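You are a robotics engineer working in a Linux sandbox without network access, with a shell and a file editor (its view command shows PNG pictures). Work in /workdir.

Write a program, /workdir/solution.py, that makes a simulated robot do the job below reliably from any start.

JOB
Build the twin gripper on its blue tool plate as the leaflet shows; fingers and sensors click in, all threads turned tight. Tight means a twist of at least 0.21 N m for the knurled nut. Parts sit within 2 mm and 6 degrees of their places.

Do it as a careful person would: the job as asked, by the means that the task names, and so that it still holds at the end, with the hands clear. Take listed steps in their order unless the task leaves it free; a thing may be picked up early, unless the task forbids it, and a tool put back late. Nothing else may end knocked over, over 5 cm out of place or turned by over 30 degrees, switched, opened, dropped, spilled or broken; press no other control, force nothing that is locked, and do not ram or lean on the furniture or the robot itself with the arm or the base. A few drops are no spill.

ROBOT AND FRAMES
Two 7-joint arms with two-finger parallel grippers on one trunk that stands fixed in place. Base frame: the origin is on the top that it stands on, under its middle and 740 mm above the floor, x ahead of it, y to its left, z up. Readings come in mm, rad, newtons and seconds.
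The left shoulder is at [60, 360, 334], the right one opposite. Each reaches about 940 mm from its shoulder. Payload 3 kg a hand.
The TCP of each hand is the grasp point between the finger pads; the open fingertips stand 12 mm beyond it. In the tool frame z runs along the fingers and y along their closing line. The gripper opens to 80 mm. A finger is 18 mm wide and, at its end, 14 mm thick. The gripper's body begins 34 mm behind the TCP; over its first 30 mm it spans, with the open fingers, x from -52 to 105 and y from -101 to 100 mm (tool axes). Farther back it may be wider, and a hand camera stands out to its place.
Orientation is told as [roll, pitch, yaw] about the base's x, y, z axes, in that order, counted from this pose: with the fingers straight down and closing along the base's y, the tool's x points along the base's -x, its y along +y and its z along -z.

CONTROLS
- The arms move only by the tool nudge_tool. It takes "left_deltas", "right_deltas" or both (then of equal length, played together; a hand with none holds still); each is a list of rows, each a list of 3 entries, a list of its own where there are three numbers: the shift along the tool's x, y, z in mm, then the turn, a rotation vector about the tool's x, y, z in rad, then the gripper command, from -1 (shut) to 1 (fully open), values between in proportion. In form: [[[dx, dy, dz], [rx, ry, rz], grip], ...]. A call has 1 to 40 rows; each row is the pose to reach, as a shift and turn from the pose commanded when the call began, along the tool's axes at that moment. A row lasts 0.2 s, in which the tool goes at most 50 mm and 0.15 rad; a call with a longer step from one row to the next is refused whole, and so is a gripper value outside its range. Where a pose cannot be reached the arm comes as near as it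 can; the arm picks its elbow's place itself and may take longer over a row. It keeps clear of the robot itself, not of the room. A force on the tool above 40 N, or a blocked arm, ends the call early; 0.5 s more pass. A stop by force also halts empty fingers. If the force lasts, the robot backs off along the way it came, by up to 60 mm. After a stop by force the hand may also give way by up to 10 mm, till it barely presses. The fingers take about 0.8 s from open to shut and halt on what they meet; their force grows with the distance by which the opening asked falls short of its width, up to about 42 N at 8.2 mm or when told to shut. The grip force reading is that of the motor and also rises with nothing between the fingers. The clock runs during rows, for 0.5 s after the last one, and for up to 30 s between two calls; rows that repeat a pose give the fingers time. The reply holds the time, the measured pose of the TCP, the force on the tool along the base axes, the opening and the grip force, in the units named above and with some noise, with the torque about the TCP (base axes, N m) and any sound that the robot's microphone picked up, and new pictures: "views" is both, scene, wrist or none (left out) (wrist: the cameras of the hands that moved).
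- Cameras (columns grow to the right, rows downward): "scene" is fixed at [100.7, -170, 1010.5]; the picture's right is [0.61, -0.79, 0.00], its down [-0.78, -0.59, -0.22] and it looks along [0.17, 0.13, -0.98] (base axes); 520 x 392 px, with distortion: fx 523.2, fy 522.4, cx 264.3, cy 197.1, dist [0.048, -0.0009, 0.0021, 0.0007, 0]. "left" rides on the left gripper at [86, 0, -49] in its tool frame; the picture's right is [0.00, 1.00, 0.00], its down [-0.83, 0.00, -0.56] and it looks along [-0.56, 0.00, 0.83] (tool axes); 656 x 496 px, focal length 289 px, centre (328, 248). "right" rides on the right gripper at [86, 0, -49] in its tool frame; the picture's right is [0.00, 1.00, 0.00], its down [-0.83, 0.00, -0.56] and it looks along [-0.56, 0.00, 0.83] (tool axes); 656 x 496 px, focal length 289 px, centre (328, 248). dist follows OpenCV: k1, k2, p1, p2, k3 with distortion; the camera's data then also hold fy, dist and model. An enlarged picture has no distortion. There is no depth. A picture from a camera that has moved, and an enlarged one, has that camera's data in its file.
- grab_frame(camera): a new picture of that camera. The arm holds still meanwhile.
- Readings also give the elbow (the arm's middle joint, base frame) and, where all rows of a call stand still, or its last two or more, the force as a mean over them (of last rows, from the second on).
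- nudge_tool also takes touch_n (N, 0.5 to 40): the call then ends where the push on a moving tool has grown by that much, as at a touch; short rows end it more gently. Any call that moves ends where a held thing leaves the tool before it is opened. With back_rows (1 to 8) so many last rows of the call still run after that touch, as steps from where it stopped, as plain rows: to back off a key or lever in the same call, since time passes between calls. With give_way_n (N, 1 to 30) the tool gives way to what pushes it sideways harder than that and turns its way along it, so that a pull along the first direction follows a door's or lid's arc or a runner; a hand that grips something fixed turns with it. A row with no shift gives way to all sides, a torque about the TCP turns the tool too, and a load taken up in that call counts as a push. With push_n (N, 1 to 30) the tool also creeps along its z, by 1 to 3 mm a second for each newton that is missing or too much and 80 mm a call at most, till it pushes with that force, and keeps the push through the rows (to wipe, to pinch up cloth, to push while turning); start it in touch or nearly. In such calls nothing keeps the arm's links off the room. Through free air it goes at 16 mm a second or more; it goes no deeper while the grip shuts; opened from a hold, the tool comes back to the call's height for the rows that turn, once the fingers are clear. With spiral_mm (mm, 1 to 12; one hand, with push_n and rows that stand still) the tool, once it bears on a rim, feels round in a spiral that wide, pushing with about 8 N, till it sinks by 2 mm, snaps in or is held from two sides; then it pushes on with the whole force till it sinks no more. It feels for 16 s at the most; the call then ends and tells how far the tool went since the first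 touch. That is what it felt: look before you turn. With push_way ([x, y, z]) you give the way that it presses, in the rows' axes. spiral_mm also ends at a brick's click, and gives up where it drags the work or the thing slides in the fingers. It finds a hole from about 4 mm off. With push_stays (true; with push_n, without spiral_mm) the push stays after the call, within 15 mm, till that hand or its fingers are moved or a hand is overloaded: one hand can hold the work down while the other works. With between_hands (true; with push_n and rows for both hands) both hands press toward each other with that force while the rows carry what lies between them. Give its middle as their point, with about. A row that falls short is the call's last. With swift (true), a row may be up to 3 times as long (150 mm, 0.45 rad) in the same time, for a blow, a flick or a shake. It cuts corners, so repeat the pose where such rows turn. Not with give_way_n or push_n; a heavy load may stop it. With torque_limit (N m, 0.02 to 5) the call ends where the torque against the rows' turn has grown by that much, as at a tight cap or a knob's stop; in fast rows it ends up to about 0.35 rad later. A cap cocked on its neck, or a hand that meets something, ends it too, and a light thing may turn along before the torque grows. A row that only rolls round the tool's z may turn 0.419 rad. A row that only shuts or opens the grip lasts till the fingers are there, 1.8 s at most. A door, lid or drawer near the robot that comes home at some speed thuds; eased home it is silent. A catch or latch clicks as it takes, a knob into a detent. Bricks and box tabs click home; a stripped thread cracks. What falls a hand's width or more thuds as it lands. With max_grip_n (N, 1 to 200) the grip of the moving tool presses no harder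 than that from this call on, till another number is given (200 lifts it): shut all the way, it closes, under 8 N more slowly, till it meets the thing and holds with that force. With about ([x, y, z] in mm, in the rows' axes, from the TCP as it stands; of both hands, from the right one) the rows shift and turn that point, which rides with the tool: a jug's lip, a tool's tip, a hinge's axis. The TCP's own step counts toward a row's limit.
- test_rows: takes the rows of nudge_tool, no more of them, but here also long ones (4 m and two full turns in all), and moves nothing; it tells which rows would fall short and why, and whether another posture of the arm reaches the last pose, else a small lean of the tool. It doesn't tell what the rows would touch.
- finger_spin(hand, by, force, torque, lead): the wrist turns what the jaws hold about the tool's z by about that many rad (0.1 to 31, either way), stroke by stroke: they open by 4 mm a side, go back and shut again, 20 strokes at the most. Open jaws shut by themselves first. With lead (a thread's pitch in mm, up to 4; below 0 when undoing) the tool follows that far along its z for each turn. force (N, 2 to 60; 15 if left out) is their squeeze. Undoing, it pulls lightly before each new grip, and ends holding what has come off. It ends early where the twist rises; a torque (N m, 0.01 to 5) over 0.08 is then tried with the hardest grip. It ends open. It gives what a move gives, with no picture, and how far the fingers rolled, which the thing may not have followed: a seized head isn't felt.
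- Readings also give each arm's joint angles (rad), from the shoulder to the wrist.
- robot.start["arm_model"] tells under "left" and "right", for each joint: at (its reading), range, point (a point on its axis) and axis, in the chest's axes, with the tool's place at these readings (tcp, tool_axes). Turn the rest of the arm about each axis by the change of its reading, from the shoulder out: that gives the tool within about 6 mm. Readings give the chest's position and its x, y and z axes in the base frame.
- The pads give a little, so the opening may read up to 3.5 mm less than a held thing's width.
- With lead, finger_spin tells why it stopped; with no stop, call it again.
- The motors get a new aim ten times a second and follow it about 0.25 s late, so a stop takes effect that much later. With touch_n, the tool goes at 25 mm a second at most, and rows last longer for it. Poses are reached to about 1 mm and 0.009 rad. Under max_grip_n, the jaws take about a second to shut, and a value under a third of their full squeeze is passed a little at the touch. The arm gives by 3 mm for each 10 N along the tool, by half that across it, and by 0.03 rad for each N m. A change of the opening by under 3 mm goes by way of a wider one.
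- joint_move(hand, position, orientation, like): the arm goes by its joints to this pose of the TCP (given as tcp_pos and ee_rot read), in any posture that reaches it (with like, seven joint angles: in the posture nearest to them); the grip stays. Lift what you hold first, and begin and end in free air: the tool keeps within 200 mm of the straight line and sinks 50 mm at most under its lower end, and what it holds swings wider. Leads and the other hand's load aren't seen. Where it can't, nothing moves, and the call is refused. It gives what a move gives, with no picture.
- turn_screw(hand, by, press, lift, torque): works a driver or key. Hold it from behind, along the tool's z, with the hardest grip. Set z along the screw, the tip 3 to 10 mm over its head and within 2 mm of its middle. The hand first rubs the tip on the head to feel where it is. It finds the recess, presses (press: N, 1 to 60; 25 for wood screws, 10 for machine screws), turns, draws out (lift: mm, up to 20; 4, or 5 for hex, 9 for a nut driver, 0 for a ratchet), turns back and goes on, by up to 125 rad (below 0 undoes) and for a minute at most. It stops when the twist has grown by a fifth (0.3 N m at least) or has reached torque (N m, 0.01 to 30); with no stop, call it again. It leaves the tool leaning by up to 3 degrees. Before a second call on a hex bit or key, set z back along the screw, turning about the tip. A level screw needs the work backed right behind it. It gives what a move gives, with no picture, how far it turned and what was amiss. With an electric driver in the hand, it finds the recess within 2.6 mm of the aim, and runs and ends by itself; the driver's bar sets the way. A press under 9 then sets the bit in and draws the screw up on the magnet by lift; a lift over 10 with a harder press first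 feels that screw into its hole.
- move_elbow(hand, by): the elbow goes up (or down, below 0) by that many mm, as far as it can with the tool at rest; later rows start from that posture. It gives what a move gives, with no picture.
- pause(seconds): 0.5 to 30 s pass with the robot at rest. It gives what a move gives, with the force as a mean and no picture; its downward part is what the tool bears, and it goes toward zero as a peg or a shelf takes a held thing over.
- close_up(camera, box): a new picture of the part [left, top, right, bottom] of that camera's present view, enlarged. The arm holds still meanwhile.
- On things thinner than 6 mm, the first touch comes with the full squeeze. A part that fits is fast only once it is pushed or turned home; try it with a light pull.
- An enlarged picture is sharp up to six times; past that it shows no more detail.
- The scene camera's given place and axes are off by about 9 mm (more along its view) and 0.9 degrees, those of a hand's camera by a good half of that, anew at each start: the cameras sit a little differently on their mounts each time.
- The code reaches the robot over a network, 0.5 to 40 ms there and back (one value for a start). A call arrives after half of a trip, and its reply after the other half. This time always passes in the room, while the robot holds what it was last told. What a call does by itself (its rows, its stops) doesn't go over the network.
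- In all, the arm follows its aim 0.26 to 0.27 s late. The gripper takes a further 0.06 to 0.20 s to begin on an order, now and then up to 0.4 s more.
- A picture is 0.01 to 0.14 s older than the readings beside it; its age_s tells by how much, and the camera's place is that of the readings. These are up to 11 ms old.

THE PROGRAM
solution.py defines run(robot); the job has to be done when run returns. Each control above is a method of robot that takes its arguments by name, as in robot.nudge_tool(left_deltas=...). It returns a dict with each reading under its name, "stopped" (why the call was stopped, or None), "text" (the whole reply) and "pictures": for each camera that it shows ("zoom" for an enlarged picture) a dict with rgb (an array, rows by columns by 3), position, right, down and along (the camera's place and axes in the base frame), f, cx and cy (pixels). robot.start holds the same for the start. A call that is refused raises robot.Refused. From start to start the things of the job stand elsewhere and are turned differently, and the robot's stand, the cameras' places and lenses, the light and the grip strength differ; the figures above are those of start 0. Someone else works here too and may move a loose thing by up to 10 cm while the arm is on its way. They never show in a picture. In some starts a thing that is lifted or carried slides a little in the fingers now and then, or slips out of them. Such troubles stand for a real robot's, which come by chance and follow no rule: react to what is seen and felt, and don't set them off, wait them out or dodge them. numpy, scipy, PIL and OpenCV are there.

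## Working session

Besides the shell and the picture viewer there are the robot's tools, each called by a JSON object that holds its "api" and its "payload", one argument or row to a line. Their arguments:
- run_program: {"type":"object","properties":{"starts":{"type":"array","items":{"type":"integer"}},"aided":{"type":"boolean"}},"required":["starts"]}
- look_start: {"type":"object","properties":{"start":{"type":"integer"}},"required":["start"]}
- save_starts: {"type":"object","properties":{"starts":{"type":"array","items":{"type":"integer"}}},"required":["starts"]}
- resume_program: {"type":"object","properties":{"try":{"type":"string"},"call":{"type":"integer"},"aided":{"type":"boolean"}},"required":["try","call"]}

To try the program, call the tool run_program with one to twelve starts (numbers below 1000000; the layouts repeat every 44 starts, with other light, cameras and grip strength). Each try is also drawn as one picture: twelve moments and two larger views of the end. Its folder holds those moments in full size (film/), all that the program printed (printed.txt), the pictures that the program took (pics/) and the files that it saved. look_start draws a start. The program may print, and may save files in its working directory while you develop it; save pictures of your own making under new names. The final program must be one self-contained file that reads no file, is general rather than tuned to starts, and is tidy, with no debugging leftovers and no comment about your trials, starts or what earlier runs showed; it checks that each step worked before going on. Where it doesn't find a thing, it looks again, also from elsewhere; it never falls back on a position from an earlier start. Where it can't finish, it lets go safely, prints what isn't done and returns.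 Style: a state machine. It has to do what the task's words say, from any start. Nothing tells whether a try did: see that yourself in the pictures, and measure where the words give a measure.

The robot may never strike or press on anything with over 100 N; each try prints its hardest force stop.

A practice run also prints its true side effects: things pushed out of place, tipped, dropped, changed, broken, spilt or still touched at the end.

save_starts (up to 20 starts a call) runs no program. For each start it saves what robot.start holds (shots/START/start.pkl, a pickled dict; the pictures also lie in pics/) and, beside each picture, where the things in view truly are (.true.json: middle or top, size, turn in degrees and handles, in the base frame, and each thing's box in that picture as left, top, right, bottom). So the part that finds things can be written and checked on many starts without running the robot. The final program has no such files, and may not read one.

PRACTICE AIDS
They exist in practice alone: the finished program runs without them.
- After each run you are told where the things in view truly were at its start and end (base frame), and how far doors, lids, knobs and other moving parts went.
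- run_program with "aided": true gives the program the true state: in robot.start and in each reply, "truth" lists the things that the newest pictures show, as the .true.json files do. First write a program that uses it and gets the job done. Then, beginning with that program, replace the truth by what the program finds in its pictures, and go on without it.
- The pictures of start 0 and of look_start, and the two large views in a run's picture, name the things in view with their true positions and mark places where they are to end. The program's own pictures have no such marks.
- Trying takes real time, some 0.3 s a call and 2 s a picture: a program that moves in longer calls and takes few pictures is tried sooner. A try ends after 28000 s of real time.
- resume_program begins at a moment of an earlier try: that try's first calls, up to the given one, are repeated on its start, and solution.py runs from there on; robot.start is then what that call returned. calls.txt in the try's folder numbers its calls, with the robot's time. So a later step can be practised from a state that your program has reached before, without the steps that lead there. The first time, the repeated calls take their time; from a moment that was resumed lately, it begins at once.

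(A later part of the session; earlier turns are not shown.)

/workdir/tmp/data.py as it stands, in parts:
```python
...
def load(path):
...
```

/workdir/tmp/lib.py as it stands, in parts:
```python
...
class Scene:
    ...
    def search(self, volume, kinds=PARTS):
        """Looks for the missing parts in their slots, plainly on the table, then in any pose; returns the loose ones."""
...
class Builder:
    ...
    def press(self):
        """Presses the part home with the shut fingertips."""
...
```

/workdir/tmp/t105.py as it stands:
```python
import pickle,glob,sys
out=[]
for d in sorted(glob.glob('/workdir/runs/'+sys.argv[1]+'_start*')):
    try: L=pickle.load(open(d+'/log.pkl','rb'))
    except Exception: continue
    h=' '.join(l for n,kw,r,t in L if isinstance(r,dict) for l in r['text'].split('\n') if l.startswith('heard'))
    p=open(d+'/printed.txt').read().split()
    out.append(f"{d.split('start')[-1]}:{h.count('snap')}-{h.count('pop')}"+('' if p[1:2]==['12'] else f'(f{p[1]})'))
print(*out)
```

{"api": "run_program", "payload": {
  "starts": [415,436,408,432,428,429,397,403,400,430],
  "aided": true
}}

```text
start 415: the program ran to its end; ended at 1018 s after 521 calls; force stops 0; side effects: none; picture: runs/036_start415/film.png
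truly, at the start (base frame, mm): tool plate middle [363.0, -502.0, 14.0], turned 87.0 degrees; centring bush middle [229.0, -322.0, 10.0], turned 100.0 degrees; gripper body middle [450.0, -81.0, 29.0], turned 121.0 degrees; gripper body middle [398.0, -284.0, 29.0], turned 21.0 degrees; knurled nut middle [431.0, -368.0, 8.0], turned -43.0 degrees; vee finger middle [100.0, -680.0, 27.0], turned 58.0 degrees; flat finger middle [173.0, -485.0, 27.0], turned 21.0 degrees; sleeve sensor middle [455.0, -528.0, 29.0], turned 3.0 degrees; knurled nut middle [319.0, -249.0, 8.0], turned 170.0 degrees; vee finger middle [206.0, -529.0, 27.0], turned -78.0 degrees; flat finger middle [266.0, -318.0, 27.0], turned 103.0 degrees; sleeve sensor middle [254.0, -448.0, 29.0], turned 140.0 degrees; copper sleeve middle [337.0, -15.0, 39.0], turned 90.0 degrees; aluminium sleeve middle [337.0, 25.0, 39.0], turned 90.0 degrees; leaflet middle [624.0, 230.0, 133.0], turned -90.0 degrees; guide bridge middle [440.0, 230.0, 19.0], turned -90.0 degrees
truly, at the end (base frame, mm): tool plate middle [384.0, -501.0, 14.0], turned 75.0 degrees; centring bush middle [386.0, -448.0, 13.0], turned -51.0 degrees; gripper body middle [386.0, -555.0, 41.0], turned 75.0 degrees; gripper body middle [412.0, -455.0, 41.0], turned 75.0 degrees; knurled nut middle [411.0, -562.0, 28.0], turned -130.0 degrees; vee finger middle [357.0, -560.0, 88.0], turned 75.0 degrees; flat finger middle [363.0, -536.0, 88.0], turned 75.0 degrees; sleeve sensor middle [325.0, -539.0, 33.0], turned -178.0 degrees; knurled nut middle [438.0, -461.0, 28.0], turned -113.0 degrees; vee finger middle [383.0, -460.0, 88.0], turned 75.0 degrees; flat finger middle [389.0, -436.0, 88.0], turned 76.0 degrees; sleeve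 sensor middle [352.0, -439.0, 33.0], turned 156.0 degrees; leaflet middle [619.0, -489.0, 133.0], turned -89.0 degrees
filled 12 moves 19 troubles 1 real=1063 cpu=146

start 436: the program ran to its end; ended at 1201 s after 625 calls; force stops 0; side effects: none; picture: runs/036_start436/film.png
truly, at the start (base frame, mm): tool plate middle [313.0, -234.0, 14.0], turned -74.0 degrees; gripper body middle [458.0, -194.0, 29.0], turned 136.0 degrees; centring bush middle [280.0, 97.0, 10.0], turned -47.0 degrees; gripper body middle [135.0, 14.0, 29.0], turned -112.0 degrees; knurled nut middle [435.0, -396.0, 8.0], turned 18.0 degrees; vee finger middle [246.0, -105.0, 27.0], turned -57.0 degrees; flat finger middle [351.0, -366.0, 27.0], turned -177.0 degrees; sleeve sensor middle [426.0, -629.0, 29.0], turned 170.0 degrees; knurled nut middle [94.0, -189.0, 8.0], turned 97.0 degrees; flat finger middle [227.0, -371.0, 27.0], turned -47.0 degrees; sleeve sensor middle [161.0, -126.0, 29.0], turned -48.0 degrees; leaflet middle [624.0, -260.0, 133.0], turned -90.0 degrees
truly, at the end (base frame, mm): tool plate middle [320.0, -242.0, 14.0], turned -74.0 degrees; gripper body middle [292.0, -196.0, 41.0], turned -74.0 degrees; gripper body middle [320.0, -295.0, 41.0], turned -74.0 degrees; knurled nut middle [294.0, -303.0, 28.0], turned 151.0 degrees; vee finger middle [315.0, -177.0, 88.0], turned -74.0 degrees; flat finger middle [349.0, -300.0, 88.0], turned -74.0 degrees; sleeve sensor middle [352.0, -179.0, 33.0], turned -8.0 degrees; knurled nut middle [266.0, -203.0, 28.0], turned -149.0 degrees; vee finger middle [342.0, -276.0, 88.0], turned -75.0 degrees; flat finger middle [322.0, -201.0, 88.0], turned -74.0 degrees; sleeve sensor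 middle [380.0, -279.0, 33.0], turned 88.0 degrees; guide bridge middle [440.0, 430.0, 19.0], turned -90.0 degrees; leaflet middle [624.0, 430.0, 133.0], turned -90.0 degrees
filled 12 moves 15 troubles 0 real=1158 cpu=167

start 408: the program ran to its end; ended at 884 s after 458 calls; force stops 0; side effects: none; picture: runs/036_start408/film.png
truly, at the start (base frame, mm): tool plate middle [347.0, -25.0, 14.0], turned 103.0 degrees; centring bush middle [156.0, -66.0, 10.0], turned -153.0 degrees; gripper body middle [404.0, 175.0, 29.0], turned 53.0 degrees; centring bush middle [192.0, -210.0, 10.0], turned -24.0 degrees; gripper body middle [200.0, 85.0, 29.0], turned 35.0 degrees; knurled nut middle [172.0, 199.0, 8.0], turned -131.0 degrees; vee finger middle [335.0, -158.0, 27.0], turned -57.0 degrees; flat finger middle [404.0, -407.0, 27.0], turned 2.0 degrees; sleeve sensor middle [342.0, -243.0, 36.0], turned 26.0 degrees; knurled nut middle [220.0, 2.0, 8.0], turned -125.0 degrees; vee finger middle [392.0, -203.0, 27.0], turned -63.0 degrees; flat finger middle [137.0, -233.0, 27.0], turned -68.0 degrees; sleeve sensor middle [405.0, -367.0, 29.0], turned -85.0 degrees; leaflet middle [598.0, 40.0, 133.0], turned -94.0 degrees
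truly, at the end (base frame, mm): tool plate middle [333.0, -14.0, 14.0], turned 105.0 degrees; gripper body middle [333.0, 41.0, 41.0], turned 105.0 degrees; gripper body middle [361.0, -59.0, 41.0], turned 105.0 degrees; knurled nut middle [360.0, 48.0, 28.0], turned 62.0 degrees; vee finger middle [339.0, -78.0, 88.0], turned 104.0 degrees; flat finger middle [304.0, 46.0, 88.0], turned 105.0 degrees; sleeve sensor middle [302.0, -76.0, 33.0], turned 145.0 degrees; knurled nut middle [387.0, -53.0, 28.0], turned 163.0 degrees; vee finger middle [311.0, 22.0, 88.0], turned 105.0 degrees; flat finger middle [332.0, -54.0, 88.0], turned 105.0 degrees; sleeve sensor middle [274.0, 24.0, 33.0], turned -159.0 degrees; leaflet middle [623.0, 630.0, 133.0], turned -90.0 degrees; aluminium sleeve middle [337.0, 425.0, 39.0], turned 90.0 degrees; copper sleeve middle [293.0, 425.0, 39.0], turned 90.0 degrees; copper sleeve middle [337.0, 385.0, 39.0], turned 90.0 degrees; aluminium sleeve middle [293.0, 385.0, 39.0], turned 90.0 degrees
filled 12 moves 13 troubles 0 real=836 cpu=90

start 432: the program ran to its end; ended at 865 s after 473 calls; force stops 0; side effects: none; picture: runs/036_start432/film.png
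truly, at the start (base frame, mm): tool plate middle [369.0, -74.0, 14.0], turned -178.0 degrees; centring bush middle [216.0, -38.0, 10.0], turned -55.0 degrees; gripper body middle [345.0, 98.0, 29.0], turned 136.0 degrees; centring bush middle [289.0, 24.0, 10.0], turned 71.0 degrees; gripper body middle [139.0, 146.0, 29.0], turned -158.0 degrees; knurled nut middle [139.0, -51.0, 8.0], turned 109.0 degrees; vee finger middle [420.0, -184.0, 27.0], turned 108.0 degrees; flat finger middle [163.0, -94.0, 27.0], turned 78.0 degrees; knurled nut middle [320.0, 177.0, 8.0], turned -154.0 degrees; vee finger middle [203.0, -148.0, 27.0], turned -79.0 degrees; flat finger middle [242.0, -305.0, 27.0], turned 81.0 degrees; leaflet middle [573.0, -56.0, 133.0], turned -90.0 degrees
truly, at the end (base frame, mm): tool plate middle [341.0, -78.0, 14.0], turned -176.0 degrees; gripper body middle [288.0, -65.0, 41.0], turned -176.0 degrees; gripper body middle [391.0, -59.0, 41.0], turned -176.0 degrees; knurled nut middle [390.0, -32.0, 28.0], turned 40.0 degrees; vee finger middle [302.0, -91.0, 88.0], turned -176.0 degrees; flat finger middle [380.0, -87.0, 88.0], turned -177.0 degrees; sleeve sensor middle [292.0, -128.0, 33.0], turned -153.0 degrees; knurled nut middle [286.0, -39.0, 28.0], turned 138.0 degrees; vee finger middle [405.0, -85.0, 88.0], turned -176.0 degrees; flat finger middle [277.0, -93.0, 88.0], turned -176.0 degrees; sleeve sensor middle [396.0, -121.0, 33.0], turned -157.0 degrees
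filled 12 moves 15 troubles 0 real=783 cpu=75

start 428: the program ran to its end; ended at 1087 s after 565 calls; force stops 1, the hardest at 40 N; side effects: none; picture: runs/036_start428/film.png
truly, at the start (base frame, mm): tool plate middle [254.0, -137.0, 14.0], turned 167.0 degrees; centring bush middle [370.0, 201.0, 10.0], turned -69.0 degrees; gripper body middle [107.0, 165.0, 29.0], turned -147.0 degrees; centring bush middle [263.0, 75.0, 10.0], turned 76.0 degrees; gripper body middle [397.0, 107.0, 29.0], turned -80.0 degrees; vee finger middle [298.0, 51.0, 27.0], turned -108.0 degrees; flat finger middle [393.0, -277.0, 27.0], turned -119.0 degrees; sleeve sensor middle [421.0, -161.0, 29.0], turned 54.0 degrees; knurled nut middle [247.0, 16.0, 8.0], turned -28.0 degrees; vee finger middle [425.0, -116.0, 27.0], turned 77.0 degrees; flat finger middle [457.0, -248.0, 27.0], turned -3.0 degrees; sleeve sensor middle [218.0, -441.0, 29.0], turned -64.0 degrees; leaflet middle [589.0, -52.0, 133.0], turned -91.0 degrees
truly, at the end (base frame, mm): tool plate middle [244.0, -154.0, 14.0], turned 170.0 degrees; gripper body middle [195.0, -131.0, 41.0], turned 170.0 degrees; gripper body middle [298.0, -148.0, 41.0], turned 170.0 degrees; knurled nut middle [201.0, -104.0, 28.0], turned -145.0 degrees; vee finger middle [306.0, -177.0, 88.0], turned 170.0 degrees; flat finger middle [178.0, -155.0, 88.0], turned 170.0 degrees; sleeve sensor middle [287.0, -210.0, 33.0], turned -91.0 degrees; knurled nut middle [303.0, -122.0, 28.0], turned -54.0 degrees; vee finger middle [203.0, -159.0, 88.0], turned 170.0 degrees; flat finger middle [281.0, -172.0, 88.0], turned 170.0 degrees; sleeve sensor middle [185.0, -191.0, 33.0], turned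 75.0 degrees; guide bridge middle [440.0, 580.0, 19.0], turned -90.0 degrees; leaflet middle [623.0, 580.0, 133.0], turned -90.0 degrees; aluminium sleeve middle [337.0, 375.0, 39.0], turned 90.0 degrees; copper sleeve middle [293.0, 375.0, 39.0], turned 90.0 degrees
filled 12 moves 21 troubles 2 real=1024 cpu=143

start 429: the program ran to its end; ended at 871 s after 464 calls; force stops 0; side effects: none; picture: runs/036_start429/film.png
truly, at the start (base frame, mm): tool plate middle [340.0, -99.0, 14.0], turned 154.0 degrees; centring bush middle [463.0, 169.0, 10.0], turned 166.0 degrees; gripper body middle [289.0, 106.0, 29.0], turned -109.0 degrees; centring bush middle [486.0, -101.0, 10.0], turned -102.0 degrees; gripper body middle [380.0, 216.0, 29.0], turned 124.0 degrees; knurled nut middle [421.0, 38.0, 8.0], turned 71.0 degrees; vee finger middle [279.0, 29.0, 27.0], turned 58.0 degrees; flat finger middle [174.0, -182.0, 27.0], turned 12.0 degrees; sleeve sensor middle [517.0, -327.0, 29.0], turned -142.0 degrees; knurled nut middle [218.0, 227.0, 8.0], turned -177.0 degrees; vee finger middle [347.0, -404.0, 27.0], turned 66.0 degrees; flat finger middle [426.0, -228.0, 27.0], turned 13.0 degrees; sleeve sensor middle [481.0, -180.0, 29.0], turned -133.0 degrees; leaflet middle [616.0, -62.0, 133.0], turned -88.0 degrees; copper sleeve middle [337.0, 385.0, 39.0], turned 90.0 degrees; aluminium sleeve middle [293.0, 385.0, 39.0], turned 90.0 degrees
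truly, at the end (base frame, mm): tool plate middle [339.0, -100.0, 14.0], turned 152.0 degrees; gripper body middle [300.0, -63.0, 41.0], turned 152.0 degrees; gripper body middle [392.0, -111.0, 41.0], turned 152.0 degrees; knurled nut middle [312.0, -39.0, 28.0], turned 44.0 degrees; vee finger middle [391.0, -141.0, 88.0], turned 152.0 degrees; flat finger middle [277.0, -81.0, 88.0], turned 152.0 degrees; sleeve sensor middle [363.0, -166.0, 33.0], turned -170.0 degrees; knurled nut middle [404.0, -88.0, 28.0], turned 69.0 degrees; vee finger middle [299.0, -93.0, 88.0], turned 152.0 degrees; flat finger middle [369.0, -129.0, 88.0], turned 152.0 degrees; sleeve sensor middle [271.0, -118.0, 33.0], turned -71.0 degrees; guide bridge middle [440.0, 630.0, 19.0], turned -90.0 degrees; leaflet middle [623.0, 630.0, 133.0], turned -90.0 degrees; aluminium sleeve middle [337.0, 425.0, 39.0], turned 90.0 degrees; copper sleeve middle [293.0, 425.0, 39.0], turned 90.0 degrees; copper sleeve middle [337.0, 385.0, 39.0], turned 90.0 degrees
filled 12 moves 15 troubles 1 real=881 cpu=89

start 397: the program ran to its end; ended at 1308 s after 545 calls; force stops 0; side effects: none; picture: runs/036_start397/film.png
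truly, at the start (base frame, mm): tool plate middle [181.0, -67.0, 14.0], turned -167.0 degrees; centring bush middle [372.0, -26.0, 10.0], turned -81.0 degrees; gripper body middle [434.0, -188.0, 29.0], turned -25.0 degrees; centring bush middle [453.0, -81.0, 10.0], turned -94.0 degrees; gripper body middle [310.0, 202.0, 29.0], turned -179.0 degrees; knurled nut middle [272.0, -276.0, 8.0], turned 65.0 degrees; vee finger middle [213.0, -226.0, 27.0], turned -156.0 degrees; flat finger middle [295.0, -403.0, 27.0], turned -130.0 degrees; sleeve sensor middle [106.0, -196.0, 29.0], turned -134.0 degrees; knurled nut middle [412.0, 5.0, 8.0], turned -74.0 degrees; vee finger middle [224.0, -300.0, 8.0], turned -69.0 degrees; flat finger middle [430.0, -304.0, 27.0], turned 107.0 degrees; sleeve sensor middle [340.0, -216.0, 29.0], turned -121.0 degrees; leaflet middle [620.0, -120.0, 133.0], turned -90.0 degrees
truly, at the end (base frame, mm): tool plate middle [220.0, -91.0, 14.0], turned -143.0 degrees; gripper body middle [252.0, -48.0, 41.0], turned -142.0 degrees; gripper body middle [169.0, -111.0, 41.0], turned -143.0 degrees; knurled nut middle [153.0, -89.0, 28.0], turned 24.0 degrees; vee finger middle [278.0, -62.0, 88.0], turned -143.0 degrees; flat finger middle [176.0, -140.0, 88.0], turned -143.0 degrees; sleeve sensor middle [207.0, -160.0, 33.0], turned 143.0 degrees; knurled nut middle [236.0, -26.0, 28.0], turned -66.0 degrees; vee finger middle [196.0, -125.0, 88.0], turned -143.0 degrees; flat finger middle [259.0, -77.0, 88.0], turned -143.0 degrees; sleeve sensor middle [290.0, -97.0, 33.0], turned 110.0 degrees; guide bridge middle [440.0, 530.0, 19.0], turned -90.0 degrees; leaflet middle [623.0, 530.0, 133.0], turned -90.0 degrees
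filled 12 moves 24 troubles 0 real=1472 cpu=405

start 403: the program ran to its end; ended at 1047 s after 503 calls; force stops 1, the hardest at 40 N; side effects: none; picture: runs/036_start403/film.png
truly, at the start (base frame, mm): tool plate middle [190.0, 154.0, 14.0], turned -18.0 degrees; centring bush middle [364.0, -15.0, 10.0], turned 164.0 degrees; gripper body middle [437.0, 246.0, 29.0], turned 110.0 degrees; centring bush middle [198.0, -170.0, 10.0], turned -179.0 degrees; gripper body middle [204.0, 324.0, 29.0], turned -49.0 degrees; knurled nut middle [208.0, -76.0, 8.0], turned 86.0 degrees; vee finger middle [200.0, -253.0, 8.0], turned -93.0 degrees; flat finger middle [322.0, 73.0, 27.0], turned 52.0 degrees; sleeve sensor middle [273.0, -56.0, 29.0], turned 173.0 degrees; knurled nut middle [420.0, -192.0, 8.0], turned -83.0 degrees; vee finger middle [372.0, -292.0, 27.0], turned -58.0 degrees; flat finger middle [313.0, -392.0, 27.0], turned -36.0 degrees; sleeve sensor middle [402.0, -240.0, 29.0], turned 18.0 degrees; leaflet middle [624.0, -60.0, 133.0], turned -90.0 degrees
truly, at the end (base frame, mm): tool plate middle [232.0, 144.0, 14.0], turned -17.0 degrees; gripper body middle [277.0, 114.0, 41.0], turned -17.0 degrees; gripper body middle [178.0, 145.0, 41.0], turned -18.0 degrees; knurled nut middle [169.0, 119.0, 28.0], turned -47.0 degrees; vee finger middle [273.0, 144.0, 88.0], turned -18.0 degrees; flat finger middle [297.0, 136.0, 88.0], turned -17.0 degrees; sleeve sensor middle [196.0, 204.0, 33.0], turned -39.0 degrees; knurled nut middle [269.0, 88.0, 28.0], turned -143.0 degrees; vee finger middle [174.0, 175.0, 88.0], turned -18.0 degrees; flat finger middle [198.0, 167.0, 88.0], turned -19.0 degrees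; sleeve sensor middle [295.0, 173.0, 33.0], turned -149.0 degrees; guide bridge middle [440.0, 630.0, 19.0], turned -90.0 degrees; leaflet middle [624.0, 630.0, 133.0], turned -90.0 degrees; aluminium sleeve middle [337.0, 425.0, 39.0], turned 90.0 degrees; copper sleeve middle [293.0, 425.0, 39.0], turned 90.0 degrees; copper sleeve middle [337.0, 385.0, 39.0], turned 90.0 degrees
filled 12 moves 17 troubles 0 real=1057 cpu=187

start 400: the program ran to its end; ended at 1264 s after 582 calls; force stops 0; side effects: none; picture: runs/036_start400/film.png
truly, at the start (base frame, mm): tool plate middle [265.0, -222.0, 14.0], turned -115.0 degrees; centring bush middle [422.0, -189.0, 10.0], turned 149.0 degrees; gripper body middle [259.0, -65.0, 29.0], turned 89.0 degrees; centring bush middle [478.0, -252.0, 10.0], turned 27.0 degrees; gripper body middle [111.0, -23.0, 29.0], turned 132.0 degrees; knurled nut middle [416.0, -451.0, 8.0], turned 38.0 degrees; vee finger middle [272.0, -356.0, 27.0], turned -97.0 degrees; flat finger middle [113.0, -475.0, 27.0], turned 118.0 degrees; sleeve sensor middle [459.0, -580.0, 29.0], turned -180.0 degrees; knurled nut middle [465.0, -8.0, 8.0], turned -3.0 degrees; vee finger middle [270.0, -535.0, 34.0], turned 13.0 degrees; flat finger middle [417.0, -282.0, 27.0], turned -124.0 degrees; sleeve sensor middle [210.0, -543.0, 29.0], turned -155.0 degrees; leaflet middle [613.0, -349.0, 133.0], turned -88.0 degrees
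truly, at the end (base frame, mm): tool plate middle [279.0, -195.0, 14.0], turned -116.0 degrees; gripper body middle [288.0, -142.0, 41.0], turned -116.0 degrees; gripper body middle [242.0, -236.0, 41.0], turned -116.0 degrees; knurled nut middle [218.0, -223.0, 28.0], turned 170.0 degrees; vee finger middle [272.0, -236.0, 88.0], turned -116.0 degrees; flat finger middle [261.0, -259.0, 88.0], turned -116.0 degrees; sleeve sensor middle [344.0, -170.0, 33.0], turned -41.0 degrees; knurled nut middle [264.0, -130.0, 28.0], turned -177.0 degrees; vee finger middle [318.0, -142.0, 88.0], turned -117.0 degrees; flat finger middle [306.0, -165.0, 88.0], turned -116.0 degrees; sleeve sensor middle [297.0, -263.0, 33.0], turned -91.0 degrees; guide bridge middle [440.0, 430.0, 19.0], turned -90.0 degrees; leaflet middle [624.0, 430.0, 133.0], turned -90.0 degrees
filled 12 moves 20 troubles 2 real=1604 cpu=540

start 430: the program ran to its end; ended at 857 s after 423 calls; force stops 0; side effects: none; picture: runs/036_start430/film.png
truly, at the start (base frame, mm): tool plate middle [190.0, -54.0, 14.0], turned -154.0 degrees; gripper body middle [430.0, 90.0, 29.0], turned 62.0 degrees; gripper body middle [473.0, 274.0, 29.0], turned 113.0 degrees; knurled nut middle [362.0, -81.0, 8.0], turned 74.0 degrees; vee finger middle [441.0, -177.0, 27.0], turned -143.0 degrees; flat finger middle [312.0, -179.0, 27.0], turned -174.0 degrees; sleeve sensor middle [407.0, -230.0, 29.0], turned 126.0 degrees; knurled nut middle [339.0, 12.0, 8.0], turned -72.0 degrees; vee finger middle [348.0, -132.0, 27.0], turned -71.0 degrees; flat finger middle [370.0, -177.0, 27.0], turned -26.0 degrees; sleeve sensor middle [113.0, -229.0, 29.0], turned 82.0 degrees;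 leaflet middle [613.0, -41.0, 133.0], turned -89.0 degrees
truly, at the end (base frame, mm): tool plate middle [222.0, -59.0, 14.0], turned -131.0 degrees; gripper body middle [244.0, -10.0, 41.0], turned -130.0 degrees; gripper body middle [176.0, -89.0, 41.0], turned -131.0 degrees; knurled nut middle [224.0, 8.0, 28.0], turned 66.0 degrees; vee finger middle [273.0, -18.0, 88.0], turned -131.0 degrees; flat finger middle [189.0, -117.0, 88.0], turned -130.0 degrees; sleeve sensor middle [291.0, -51.0, 33.0], turned 10.0 degrees; knurled nut middle [156.0, -71.0, 28.0], turned -56.0 degrees; vee finger middle [205.0, -98.0, 88.0], turned -131.0 degrees; flat finger middle [257.0, -37.0, 88.0], turned -131.0 degrees; sleeve sensor middle [223.0, -129.0, 33.0], turned 12.0 degrees; guide bridge middle [440.0, 630.0, 19.0], turned -90.0 degrees; leaflet middle [623.0, 630.0, 133.0], turned -90.0 degrees; aluminium sleeve middle [337.0, 425.0, 39.0], turned 90.0 degrees; copper sleeve middle [293.0, 425.0, 39.0], turned 90.0 degrees; aluminium sleeve middle [293.0, 385.0, 39.0], turned 90.0 degrees
filled 12 moves 13 troubles 0 real=942 cpu=142
```

```bash
cd /workdir && cd tmp && python t105.py 036 && for d in ../runs/036_start*; do echo "$(basename $d): $(grep -h '!!' $d/log.txt | cut -c1-90 | tr '\n' ';') suspects $(grep -c '== suspect' $d/log.txt) presses $(grep -c '== press' $d/log.txt)"; done
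```

```text
397:7-1 400:7-1 403:7-1 408:7-1 415:7-1 428:7-1 429:7-1 430:7-1 432:7-1 436:7-2
036_start397:    !! TESTPOP flat finger 1; suspects 0 presses 0
036_start400:    !! grip: the fingers did not get the centring bush;   !! TESTPOP flat finger 1;   !! deliver: the vee finger is not in the fingers; suspects 2 presses 2
036_start403:    !! TESTPOP flat finger 1; suspects 3 presses 3
036_start408:    !! TESTPOP vee finger 1; suspects 0 presses 0
036_start415:    !! grip: the fingers did not get the centring bush;   !! TESTPOP sleeve sensor 1; suspects 2 presses 2
036_start428:    !! set_down: the knurled nut is not in the fingers;   !! TESTPOP sleeve sensor 1;   !! deliver: stopped (left hand): the held thing left the tool; the commanded pose is no; suspects 3 presses 3
036_start429:    !! grip: the fingers did not get the centring bush;   !! TESTPOP sleeve sensor 1; suspects 2 presses 2
036_start430:    !! TESTPOP flat finger 1; suspects 1 presses 1
036_start432:    !! TESTPOP sleeve sensor 1; suspects 2 presses 2
036_start436:    !! TESTPOP vee finger 1; suspects 18 presses 19
```

```bash
cd /workdir && f=runs/036_start436/log.txt; grep -n "snap\|pop\|POP\|PLAN\|not done" $f | sed -n '9,60p' | cut -c1-190; echo; grep -n -B3 -A22 TESTPOP runs/036_start408/log.txt | cut -c1-170
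```

```text
277:   mv#287 touch18 part-place [ 0.7  0.3 -0.1] F [-0.5  0.2  0.8] w13.2 sq34 row 22 (right): touch was asked; the commanded pos heard: snap
285:   PLAN left sleeve sensor at [ 161. -125.   29.] up1.0 lean 0 w14 open 27 m0.66 q[ 0.3  0.5  1.1  2.4 -0.7  0.7 -3.4] -> the sleeve sensor on the right m0.63 stroke 0 cpu 1
296:   mv#310 touch18 part-place [ 0.2 -0.  -0.1] F [0.9 0.9 1.8] w13.0 sq34 row 23 (left): touch was asked; the commanded pose heard: snap
304:   PLAN left vee finger at [ 246. -104.   26.] up1.0 lean 0 w16 open 29 m0.78 q[ 1.2  0.2  0.   2.4 -0.   0.5  0.2] -> the vee finger on the left m1.00 stroke 0 cpu 2
315:   mv#328 touch18 part-place [ 0.4 -0.8  0.3] F [ 1.1 -0.2 -0.3] w15.1 sq34 row 24 (left): touch was asked; the commanded pose heard: snap
318:   mv#331  part-place [ 0.2 -0.6  3.3] F [ 0.7 -0.5 -0.9] w15.1 sq34  heard: pop
320:   !! TESTPOP vee finger 1
327:   PLAN left flat finger at [ 352. -366.   26.] up1.0 lean 0 w8 open 21 m0.43 q[ 1.2  1.   0.   1.  -0.   1.1 -0.4] -> the flat finger on the right m1.00 stroke 0 cpu 1
339:   mv#350 push_14.4 give_1 part-place [0.2 0.8 0.4] F [ 1.7  0.  13.2] w7.3 sq34  heard: snap
404:   PLAN left sleeve sensor at [ 351. -176.   33.] up1.0 lean 0 w0 open 7.0 m0.45 q[ 1.1  0.4  0.   2.  -0.   0.7 -2.3] -> the sleeve sensor on the left m0.45 stroke 0 cpu 2
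472:   mv#445 touch26 tool [ 1.1 -0.4  2.7 -0.2 -0.1  0. ] F [-1.   0.2  0.4] w0.1 sq27 row 26 (left): touch was asked; the commanded pose heard: pop
517:   mv#473 touch26 tool [-0.1  0.3  2.6  0.   0.   0. ] F [-0.4  0.1  0.7] w0.2 sq27 row 26 (left): touch was asked; the commanded pose heard: snap
554:   PLAN right vee finger at [ 204. -462.   26.] up1.0 lean 45 w16 open 29 m0.22 q[-0.5 -0.1 -0.   2.9 -0.1  1.2 -0.1] -> the vee finger on the right m0.41 stroke 0 cpu 28
565:   mv#513 touch18 part-place [ 0.4 -0.1  4.4] F [-1.  -0.5 -0.1] w15.2 sq33 row 14 (right): touch was asked; the commanded pos heard: snap
618:   PLAN left flat finger at [ 227. -370.   26.] up1.0 lean 37 w8 open 21 m0.29 q[1.  0.8 0.3 1.6 0.6 0.6 1.5] -> [310. -34.] m0.10 stroke 0 cpu 90
629:   PLAN left flat finger at [311. -34.  26.] up1.0 lean 0 w16 open 29 m1.00 q[ 1.   0.2  0.   2.5 -0.   0.5 -0.6] -> the flat finger on the left m0.28 stroke 0 cpu 1
640:   mv#580 touch18 part-place [ 0.5 -0.6  0.6] F [-0.9  4.3  2.5] w15.7 sq34 row 21 (left): touch was asked; the commanded pose heard: snap
705:   .. not done: a sensor or a finger has not clicked in

341-   mv#376  part-place [-0.6 -1.  -0. ] F [-0.7 -0.7 -2.6] w15.4 sq26 
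342-   mv#377  part-place [-0.7 -0.9  3.1] F [ 0.8 -1.4  0.6] w15.4 sq26  heard: pop
343-   mv#378 touch2 part-place [-0.8 -1.1 -0. ] F [ 0.6  1.8 -0.6] w15.4 sq26 row 5 (left): touch was asked; the commanded pose  heard: snap
344:   !! TESTPOP vee finger 1
345-   mv#379  part-place [-1.  -1.7  1.1] F [-0.2  0.  -0.9] w23.1 sq0 
346-   mv#380  tool [ -3.   -0.1 -53.6   0.1   0.3  -0.1] F [ 0.6  0.3 -0.9] w23.1 sq0 
347-== check call 381 t=752 real=721 cpu=79
348-      plate d [0.3 0.7] 0.2 r=0.83
349-      seated vee finger dz -0.57 r=0.83 true [61.0, 114.0] yaw 105.0 off 0
350-== choose call 382 t=752 real=722 cpu=80
351-   PLAN right flat finger at [ 404. -407.   26.] up1.0 lean 0 w16 open 29 m0.72 q[-0.2 -0.1  0.1  2.9  0.   0.3 -3.3] -> the flat finger on the right m0.19 stroke 0 c
352-== approach call 382 t=752 real=723 cpu=81
353-== grip call 387 t=764 real=728 cpu=81
354-== deliver call 392 t=772 real=732 cpu=81
355-== insert call 394 t=780 real=739 cpu=81
356-      hold [-0.6  0.4  0.  -0.  -0.4  0. ] s=0.81 true-est [ 0.1  0.2 -0.1] tilt 0
357-      plate d [-0.4  0.4] -0.1 r=0.85
358-   mv#395  part-place [-0.4 -0.3 15.7] F [ 0.2 -0.6 -0.1] w15.4 sq27 
359-      hold [-0.6  0.4  0.  -0.  -0.4  0. ] s=0.77 true-est [ 0.1  0.3 -0.2] tilt 0
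360-      plate d [-0.4  0.1] -0.1 r=0.90
361-   mv#397  part-place [ 0.1 -0.2 13. ] F [0.2 0.2 0.3] w15.4 sq26 
362-   mv#398 touch16.5 part-place [0.5 0.6 7.4] F [-1.3 -0.5  1.9] w15.4 sq26 row 14 (right): touch was asked; the commanded pos
363-   mv#399 push_13.2 give_1 part-place [-0.8 -0.7  0.1] F [ 0.4 -0.6 12.4] w15.4 sq26  heard: snap
364-   mv#400  part-place [-0.9 -0.9  0.1] F [2.3 3.5 5.7] w15.4 sq26 
365-   mv#401  part-place [-0.9 -0.9  0.1] F [2.3 1.9 3. ] w15.4 sq26 
366-   mv#402  part-place [-1.2 -1.   0.2] F [ 3.2 -0.7  0.2] w15.4 sq26 
```

```bash
cd /workdir && f=runs/036_start436/log.txt; sed -n '313,326p' $f | cut -c1-150; echo ...; sed -n '345,392p' $f | grep -v "plate d\|== choose\|== approach" | cut -c1-150; echo; grep -n "touch26\|seated .* true" $f | sed -n '14,80p' | cut -c1-125 | sed 's/touch was asked.*commanded//' | awk 'NR>8' | head -60
```

```text
      plate d [ 0.4 -0.3] 0.0 r=0.86
   mv#327  part-place [-0.2  0.3 13.2] F [ 0.3  0.5 -1.1] w15.1 sq34 
   mv#328 touch18 part-place [ 0.4 -0.8  0.3] F [ 1.1 -0.2 -0.3] w15.1 sq34 row 24 (left): touch was asked; the commanded pose heard: snap
== release call 330 t=668 real=659 cpu=60
   mv#330  part-place [ 0.3 -0.5  0.3] F [ 1.9 -2.7 -2.9] w15.1 sq34 
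   mv#331  part-place [ 0.2 -0.6  3.3] F [ 0.7 -0.5 -0.9] w15.1 sq34  heard: pop
   mv#332 touch2 part-place [-0.1 -0.5  1.6] F [-0.3  0.7  1.3] w15.1 sq34 row 5 (left): touch was asked; the commanded pose 
   !! TESTPOP vee finger 1
   mv#333  part-place [-0.1 -0.5  1.6] F [0.7 0.8 0.4] w23.2 sq0 
   mv#334  tool [  0.4   0.1 -56.3   0.1   0.4  -0. ] F [ 0.4 -0.7 -0.2] w23.2 sq0 
== check call 335 t=674 real=665 cpu=60
      plate d [-1.  -0.1] 0.2 r=0.85
      seated vee finger dz 1.84 r=0.85 true [62.0, 115.0] yaw -74.0 off 1
== choose call 336 t=674 real=666 cpu=60
...
   mv#356  part-place [0.2 1.  0.4] F [0.4 1.  1.9] w7.3 sq34 
   mv#357  part-place [ 0.3  1.  -0.3] F [-0.5  0.4  0.1] w15.2 sq0 
   mv#358  tool [ -0.5   0.5 -54.4  -0.5   0.2  -0.2] F [ 0.1  1.1 -0.7] w15.2 sq0 
== check call 359 t=711 real=699 cpu=63
      seated flat finger dz -0.29 r=0.89 true [61.0, 114.0] yaw -74.0 off 1
== suspect call 360 t=711 real=699 cpu=63
== check call 362 t=716 real=702 cpu=64
      seated flat finger dz -0.89 r=0.92 true [61.0, 114.0] yaw -74.0 off 0
== press call 363 t=716 real=703 cpu=64
   mv#363  tool [  0.1  -1.1 -16.1   0.2   0.2   0.1] F [-0.6 -1.1 -0.2] w6.8 sq0 
   mv#364  tool [ -0.   -1.1 -16.2   0.2   0.2   0.1] F [0.2 0.7 0.6] w0.3 sq27 
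   mv#365 touch26 tool [-1.   0.6  2.5  0.1 -0.1  0.2] F [-4.   8.1 21.9] w0.3 sq27 
   mv#366  tool [ -1.   -1.1 -25.9   0.1   0.1   0.2] F [ 0.7 -0.1 -0.2] w0.3 sq27 
   mv#367  tool [ -1.1  -1.3 -25.7   0.1   0.1   0.2] F [0.1 0.1 0.1] w7.9 sq0 
== check call 368 t=728 real=710 cpu=64
      seated flat finger dz -0.81 r=0.95 true [61.0, 114.0] yaw -74.0 off 0
== suspect call 369 t=728 real=711 cpu=64
== check call 371 t=731 real=714 cpu=65
      seated vee finger dz 1.70 r=0.80 true [62.0, 115.0] yaw -74.0 off 1
== press call 372 t=731 real=715 cpu=65
   mv#372  tool [ -0.1  -0.4 -15.6   0.1   0.1   0.1] F [-0.1 -0.9 -0.4] w7.9 sq0 
   mv#373  tool [ -0.2  -0.4 -15.9   0.1   0.1   0.1] F [-0.3  0.3 -0.1] w0.0 sq26 
   mv#374 touch26 tool [ 0.6 -0.6  2.8  0.1  0.1  0.1] F [-0.2  0.3  1.9] w0.0 sq27 row 26 (left): touch was asked; the commanded pose
   mv#375  tool [  0.3  -0.1 -26.3   0.1   0.1   0.1] F [-0.4  0.3 -0.3] w0.0 sq26 
   mv#376  tool [  0.3   0.  -26.2   0.1   0.1   0.1] F [ 0.6 -0.2 -0.6] w7.8 sq0 
== check call 377 t=743 real=721 cpu=65
      seated vee finger dz -0.07 r=0.87 true [61.0, 114.0] yaw -74.0 off 1
== suspect call 378 t=743 real=722 cpu=66
== check call 381 t=747 real=725 cpu=66
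      seated sleeve sensor dz -0.82 r=0.76 true [4.0, 62.0] yaw -9.0 off 1
== press call 382 t=747 real=725 cpu=66
   mv#382  tool [ -0.4   0.4 -14.3   0.   -0.1   0.1] F [-0.4 -0.4  0.7] w7.8 sq0 
   mv#383  tool [ -0.4   0.5 -14.3   0.   -0.1   0.1] F [-0.3 -0.4 -0.6] w0.3 sq26 
   mv#384 touch26 tool [ 1.1 -0.7  2.3 -0.1 -0.   0.1] F [0.7 0.  2. ] w0.3 sq27 row 26 (left): touch was asked; the commanded pose
   mv#385  tool [  1.1   0.4 -25.1   0.   -0.1   0.1] F [-0.6  0.4  0.1] w0.3 sq26 
   mv#386  tool [  1.1   0.3 -25.1   0.   -0.1   0.1] F [-1.  -0.3  0. ] w7.9 sq0 

223:      seated knurled nut dz 3.33 r=0.82 true [23.0, 39.0] yaw 1.0 off 1
228:      seated knurled nut dz 2.55 r=0.82 true [22.0, 38.0] yaw 120.0 off 1
233:      seated knurled nut dz 1.64 r=0.82 true [21.0, 37.0] yaw -119.0 off 1
238:      seated knurled nut dz 0.77 r=0.79 true [20.0, 36.0] yaw 1.0 off 0
245:      seated knurled nut dz 0.12 r=0.81 true [20.0, 36.0] yaw -135.0 off 1
253:      seated knurled nut dz 0.24 r=0.80 true [20.0, 36.0] yaw -145.0 off 1
264:      seated knurled nut dz -0.16 r=0.89 true [20.0, 36.0] yaw -148.0 off 1
283:      seated sleeve sensor dz -0.33 r=0.87 true [4.0, 62.0] yaw -9.0 off 0
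302:      seated sleeve sensor dz -0.19 r=0.87 true [4.0, 62.0] yaw 88.0 off 1
325:      seated vee finger dz 1.84 r=0.85 true [62.0, 115.0] yaw -74.0 off 1
350:      seated flat finger dz -0.29 r=0.89 true [61.0, 114.0] yaw -74.0 off 1
356:      seated flat finger dz -0.89 r=0.92 true [61.0, 114.0] yaw -74.0 off 0
360:   mv#365 touch26 tool [-1.   0.6  2.5  0.1 -0.1  0.2] F [-4.   8.1 21.9] w0.3 sq27 
365:      seated flat finger dz -0.81 r=0.95 true [61.0, 114.0] yaw -74.0 off 0
371:      seated vee finger dz 1.70 r=0.80 true [62.0, 115.0] yaw -74.0 off 1
375:   mv#374 touch26 tool [ 0.6 -0.6  2.8  0.1  0.1  0.1] F [-0.2  0.3  1.9] w0.0 sq27 row 26 (left): touch was asked; the c
380:      seated vee finger dz -0.07 r=0.87 true [61.0, 114.0] yaw -74.0 off 1
386:      seated sleeve sensor dz -0.82 r=0.76 true [4.0, 62.0] yaw -9.0 off 1
390:   mv#384 touch26 tool [ 1.1 -0.7  2.3 -0.1 -0.   0.1] F [0.7 0.  2. ] w0.3 sq27 row 26 (left): touch was asked; the comm
395:      seated sleeve sensor dz 0.00 r=0.00 true [4.0, 62.0] yaw -9.0 off 2
397:      seated sleeve sensor dz -1.21 r=0.00 true [4.0, 62.0] yaw -9.0 off 1
400:      seated sleeve sensor dz 0.77 r=0.75 true [4.0, 62.0] yaw -9.0 off 1
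408:      seated sleeve sensor dz -0.38 r=0.86 true [4.0, 62.0] yaw -9.0 off 1
412:   mv#406 touch26 tool [ 0.2 -0.1  2.8  0.1  0.1 -0. ] F [-0.4  0.4  1.4] w0.1 sq27 row 25 (left): touch was asked; the c
417:      seated sleeve sensor dz -0.27 r=0.87 true [4.0, 62.0] yaw -9.0 off 1
423:      seated sleeve sensor dz 0.72 r=0.60 true [4.0, 62.0] yaw 88.0 off 1
427:   mv#416 touch26 tool [ 0.7 -1.1  2.8 -0.1 -0.1 -0.3] F [-4.9  7.9 20.2] w0.0 sq26 
432:      seated sleeve sensor dz 0.22 r=0.70 true [4.0, 62.0] yaw 88.0 off 1
438:      seated flat finger dz -1.63 r=0.92 true [61.0, 114.0] yaw -74.0 off 1
442:   mv#426 touch26 tool [-0.1 -0.5  2.4 -0.1 -0.   0.1] F [-4.5 10.5 21. ] w0.1 sq26 
447:      seated flat finger dz 0.73 r=0.93 true [61.0, 114.0] yaw -74.0 off 1
453:      seated vee finger dz 3.52 r=0.81 true [61.0, 114.0] yaw -74.0 off 1
457:   mv#435 touch26 tool [ 0.1  0.4  2.6 -0.1  0.1 -0. ] F [-0.4  0.7  1.3] w0.1 sq26 row 26 (left): touch was asked; the c
462:      seated vee finger dz -0.03 r=0.87 true [61.0, 114.0] yaw -74.0 off 0
468:      seated sleeve sensor dz 0.27 r=0.78 true [4.0, 62.0] yaw -9.0 off 1
472:   mv#445 touch26 tool [ 1.1 -0.4  2.7 -0.2 -0.1  0. ] F [-1.   0.2  0.4] w0.1 sq27 row 26 (left): touch was asked; the c
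477:      seated sleeve sensor dz -0.20 r=0.86 true [4.0, 62.0] yaw -8.0 off 1
483:      seated sleeve sensor dz 0.72 r=0.56 true [4.0, 62.0] yaw 88.0 off 1
487:   mv#454 touch26 tool [-0.6 -1.8  2.6  0.2  0.1 -0.2] F [-3.2  8.2 20.8] w0.3 sq27 
492:      seated sleeve sensor dz 0.23 r=0.67 true [4.0, 62.0] yaw 88.0 off 1
498:      seated flat finger dz -1.27 r=0.92 true [61.0, 114.0] yaw -74.0 off 0
502:   mv#464 touch26 tool [-1.1  0.6  2.9  0.  -0.1  0. ] F [-5.8  8.6 20. ] w0.0 sq26 
507:      seated flat finger dz -0.84 r=0.94 true [61.0, 114.0] yaw -74.0 off 1
513:      seated vee finger dz 3.79 r=0.81 true [61.0, 114.0] yaw -74.0 off 1
517:   mv#473 touch26 tool [-0.1  0.3  2.6  0.   0.   0. ] F [-0.4  0.1  0.7] w0.2 sq27 row 26 (left): touch was asked; the c
522:      seated vee finger dz 0.23 r=0.87 true [61.0, 114.0] yaw -74.0 off 0
528:      seated sleeve sensor dz 0.06 r=0.78 true [4.0, 62.0] yaw -8.0 off 1
532:   mv#483 touch26 tool [ 0.6 -1.3  2.6 -0.1 -0.   0.1] F [-0.1  0.   1. ] w0.3 sq26 row 25 (left): touch was asked; the c
537:      seated sleeve sensor dz 0.01 r=0.88 true [4.0, 62.0] yaw -8.0 off 0
543:      seated sleeve sensor dz 0.67 r=0.54 true [4.0, 62.0] yaw 88.0 off 1
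547:   mv#492 touch26 tool [ 0.1 -1.6  2.9 -0.1  0.2  0.1] F [-4.3  7.8 20.5] w0.4 sq27 
552:      seated sleeve sensor dz 0.09 r=0.71 true [4.0, 62.0] yaw 88.0 off 1
571:      seated vee finger dz 0.05 r=0.77 true [61.0, 114.0] yaw -75.0 off 0
577:      seated vee finger dz 1.13 r=0.83 true [61.0, 114.0] yaw -75.0 off 1
581:   mv#526 touch26 tool [-0.9  0.6  2.4  0.1  0.   0. ] F [-4.1  6.6 20.4] w0.0 sq26 
586:      seated vee finger dz 0.65 r=0.88 true [61.0, 114.0] yaw -75.0 off 0
592:      seated vee finger dz -1.58 r=0.83 true [61.0, 114.0] yaw -75.0 off 0
596:   mv#535 touch26 tool [ 0.1 -0.   2.7 -0.   0.1  0. ] F [-2.  10.5 21.8] w0.0 sq27 
601:      seated vee finger dz 0.42 r=0.86 true [61.0, 114.0] yaw -75.0 off 1
```

```bash
cd /workdir && for s in 400 415 429; do echo "--- $s"; grep -B7 -A3 "did not get" runs/036_start$s/log.txt | cut -c1-200; done; for s in 428 403; do echo "--- $s"; grep -n -B4 -A3 "above 40\|exceed\|over 40\|force on the tool \(rose\|was\|is\)" runs/036_start$s/log.txt | cut -c1-170 | head -20; done
```

```text
--- 400
   stock plate0.90 nut0.88 nut0.85 body0.84 body0.82 sensor0.81 vee0.80 flat0.78 sensor0.78 bush0.77 bush0.77 flat0.76 vee0.86 stand0.91 stand0.82 missing [] []
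== confirm call 58 t=122 real=273 cpu=50
== choose call 58 t=122 real=273 cpu=50
   PLAN left centring bush at [ 422. -189.   10.] up1.0 lean 0 w12 open 25 m0.58 q[ 1.   0.6  0.   1.8 -0.   0.7 -1.4] -> the centring bush on the left m0.42 stroke 0 cpu 8
== approach call 58 t=122 real=281 cpu=56
== grip call 63 t=147 real=291 cpu=57
   LOST centring bush [ 422. -189.   10.] true [374.0, -250.0, 10.0] tilt 0
   !! grip: the fingers did not get the centring bush
== recover call 66 t=152 real=294 cpu=57
== choose call 68 t=155 real=295 cpu=57
== find call 68 t=155 real=295 cpu=57
--- 415
   mv#91  part-place [-0.3  0.3 -0.2] F [ 0.3 -0.3 -0.2] w25.2 sq0 
   mv#92  tool [  0.8  -1.  -75.8  -0.   -0.1  -0.2] F [-0.1 -0.2  0.9] w25.2 sq0 
== choose call 94 t=198 real=307 cpu=60
   PLAN right centring bush at [ 256. -139.   10.] up1.0 lean 15 w12 open 25 m0.31 q[ 0.9 -0.1 -0.   2.9 -0.1  0.6 -0.1] -> the centring bush on the right m0.41 stroke 0 cpu 8
== approach call 94 t=198 real=315 cpu=64
== grip call 99 t=211 real=321 cpu=64
   LOST centring bush [ 256. -138.   10.] true [342.0, -99.0, 10.0] tilt 0
   !! grip: the fingers did not get the centring bush
== recover call 102 t=216 real=323 cpu=64
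== choose call 104 t=219 real=324 cpu=64
== find call 104 t=219 real=324 cpu=64
--- 429
== approach call 69 t=132 real=233 cpu=39
   mv#69  tool [ 90.4 -51.4 -51.4   0.1  -0.1   0.1] F [ 0.   0.  -0.4] w25.2 sq0  hardest press of base, trunk or arm so far: 37 N
== grip call 73 t=142 real=239 cpu=39
   mv#73  tool [ 120.9 -156.9  -47.4    0.1    0.3  138.7] F [ 0.8 -0.1  0.3] w25.2 sq0  hardest press of base, trunk or arm so far: 37 N
   mv#74 touch6 tool [ 120.5 -156.7    3.     0.3    0.3  138.6] F [ 0.2  1.1 -0.3] w25.2 sq0  hardest press of base, trunk or arm so far: 37 N
   mv#75 max_g200 tool [ 120.5 -156.7    3.     0.3    0.3  138.6] F [ 0.4  0.  -0.2] w0.0 sq24  hardest press of base, trunk or arm so far: 37 N
   LOST centring bush [ 485. -100.   10.] true [431.0, -24.0, 10.0] tilt 0
   !! grip: the fingers did not get the centring bush
== recover call 76 t=147 real=241 cpu=39
   mv#77  tool [ 120.8 -156.7  -67.1    0.3    0.3  138.6] F [ 0.6 -0.5  0.2] w0.0 sq25  hardest press of base, trunk or arm so far: 37 N
== choose call 78 t=149 real=242 cpu=39
--- 428
--- 403
```

```bash
cd /workdir/tmp && cat > t107.py <<'E'
import pickle,glob,sys,re
import numpy as np
for d in sorted(glob.glob('/workdir/runs/'+sys.argv[1]+'_start*')):
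    try: L=pickle.load(open(d+'/log.pkl','rb'))
    except Exception: continue
    last=None
    for i,(n,kw,r,t) in enumerate(L):
        if not isinstance(r,dict): continue
        m=re.search(r'hardest press[^\n]*',r['text'])
        if m and m.group(0)!=last:
            last=m.group(0); h=kw.get('hand') or ('left' if 'left_deltas' in kw else 'right')
            p=[x for x in L[:i] if isinstance(x[2],dict) and h+'_tcp_pos' in x[2]][-1][2]
            print(d[-12:],i,n,t,h,last[-6:],'from',np.round(p[h+'_tcp_pos']),np.round(p[h+'_joint angles'],1),'to',np.round(r[h+'_tcp_pos']),np.round(r[h+'_joint angles'],1),(r['stopped'] or '')[:60])
        s=r.get('stopped') or ''
        if s and not any(k in s for k in ('changed by as much','torque grew','held thing left')): print(d[-12:],i,n,t,'STOP',s[:110])
E
timeout 500 python t107.py '03[3-6]' | cut -c1-260
```

```text
033_start302 242 nudge_tool screw STOP stopped in row 15 (right hand): the force on the tool passed its limit at 40 N (the readings are from after th
034_start270 114 nudge_tool grip STOP stopped in row 7 (left hand): the arm was blocked (arm near the robot's body); the commanded pose is now the m
036_start403 227 nudge_tool insert STOP stopped in row 3 (right hand): the force on the tool passed its limit at 40 N (the readings are from after the
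036_start428 207 nudge_tool set_down STOP stopped in row 4 (right hand): the force on the tool passed its limit at 40 N (the readings are from after the
036_start429 2 nudge_tool begin right : 37 N from [ 460. -244.  293.] [ 0.9 -0.4 -0.6  2.5 -0.3  1.   0.5] to [ 451. -243.  306.] [ 0.8 -0.5 -0.5  2.5 -0.3  1.   0.5] stopped in row 2 (right hand): the arm was blocked (forearm 
036_start429 2 nudge_tool begin STOP stopped in row 2 (right hand): the arm was blocked (forearm on something outside); the commanded pose is now t
```

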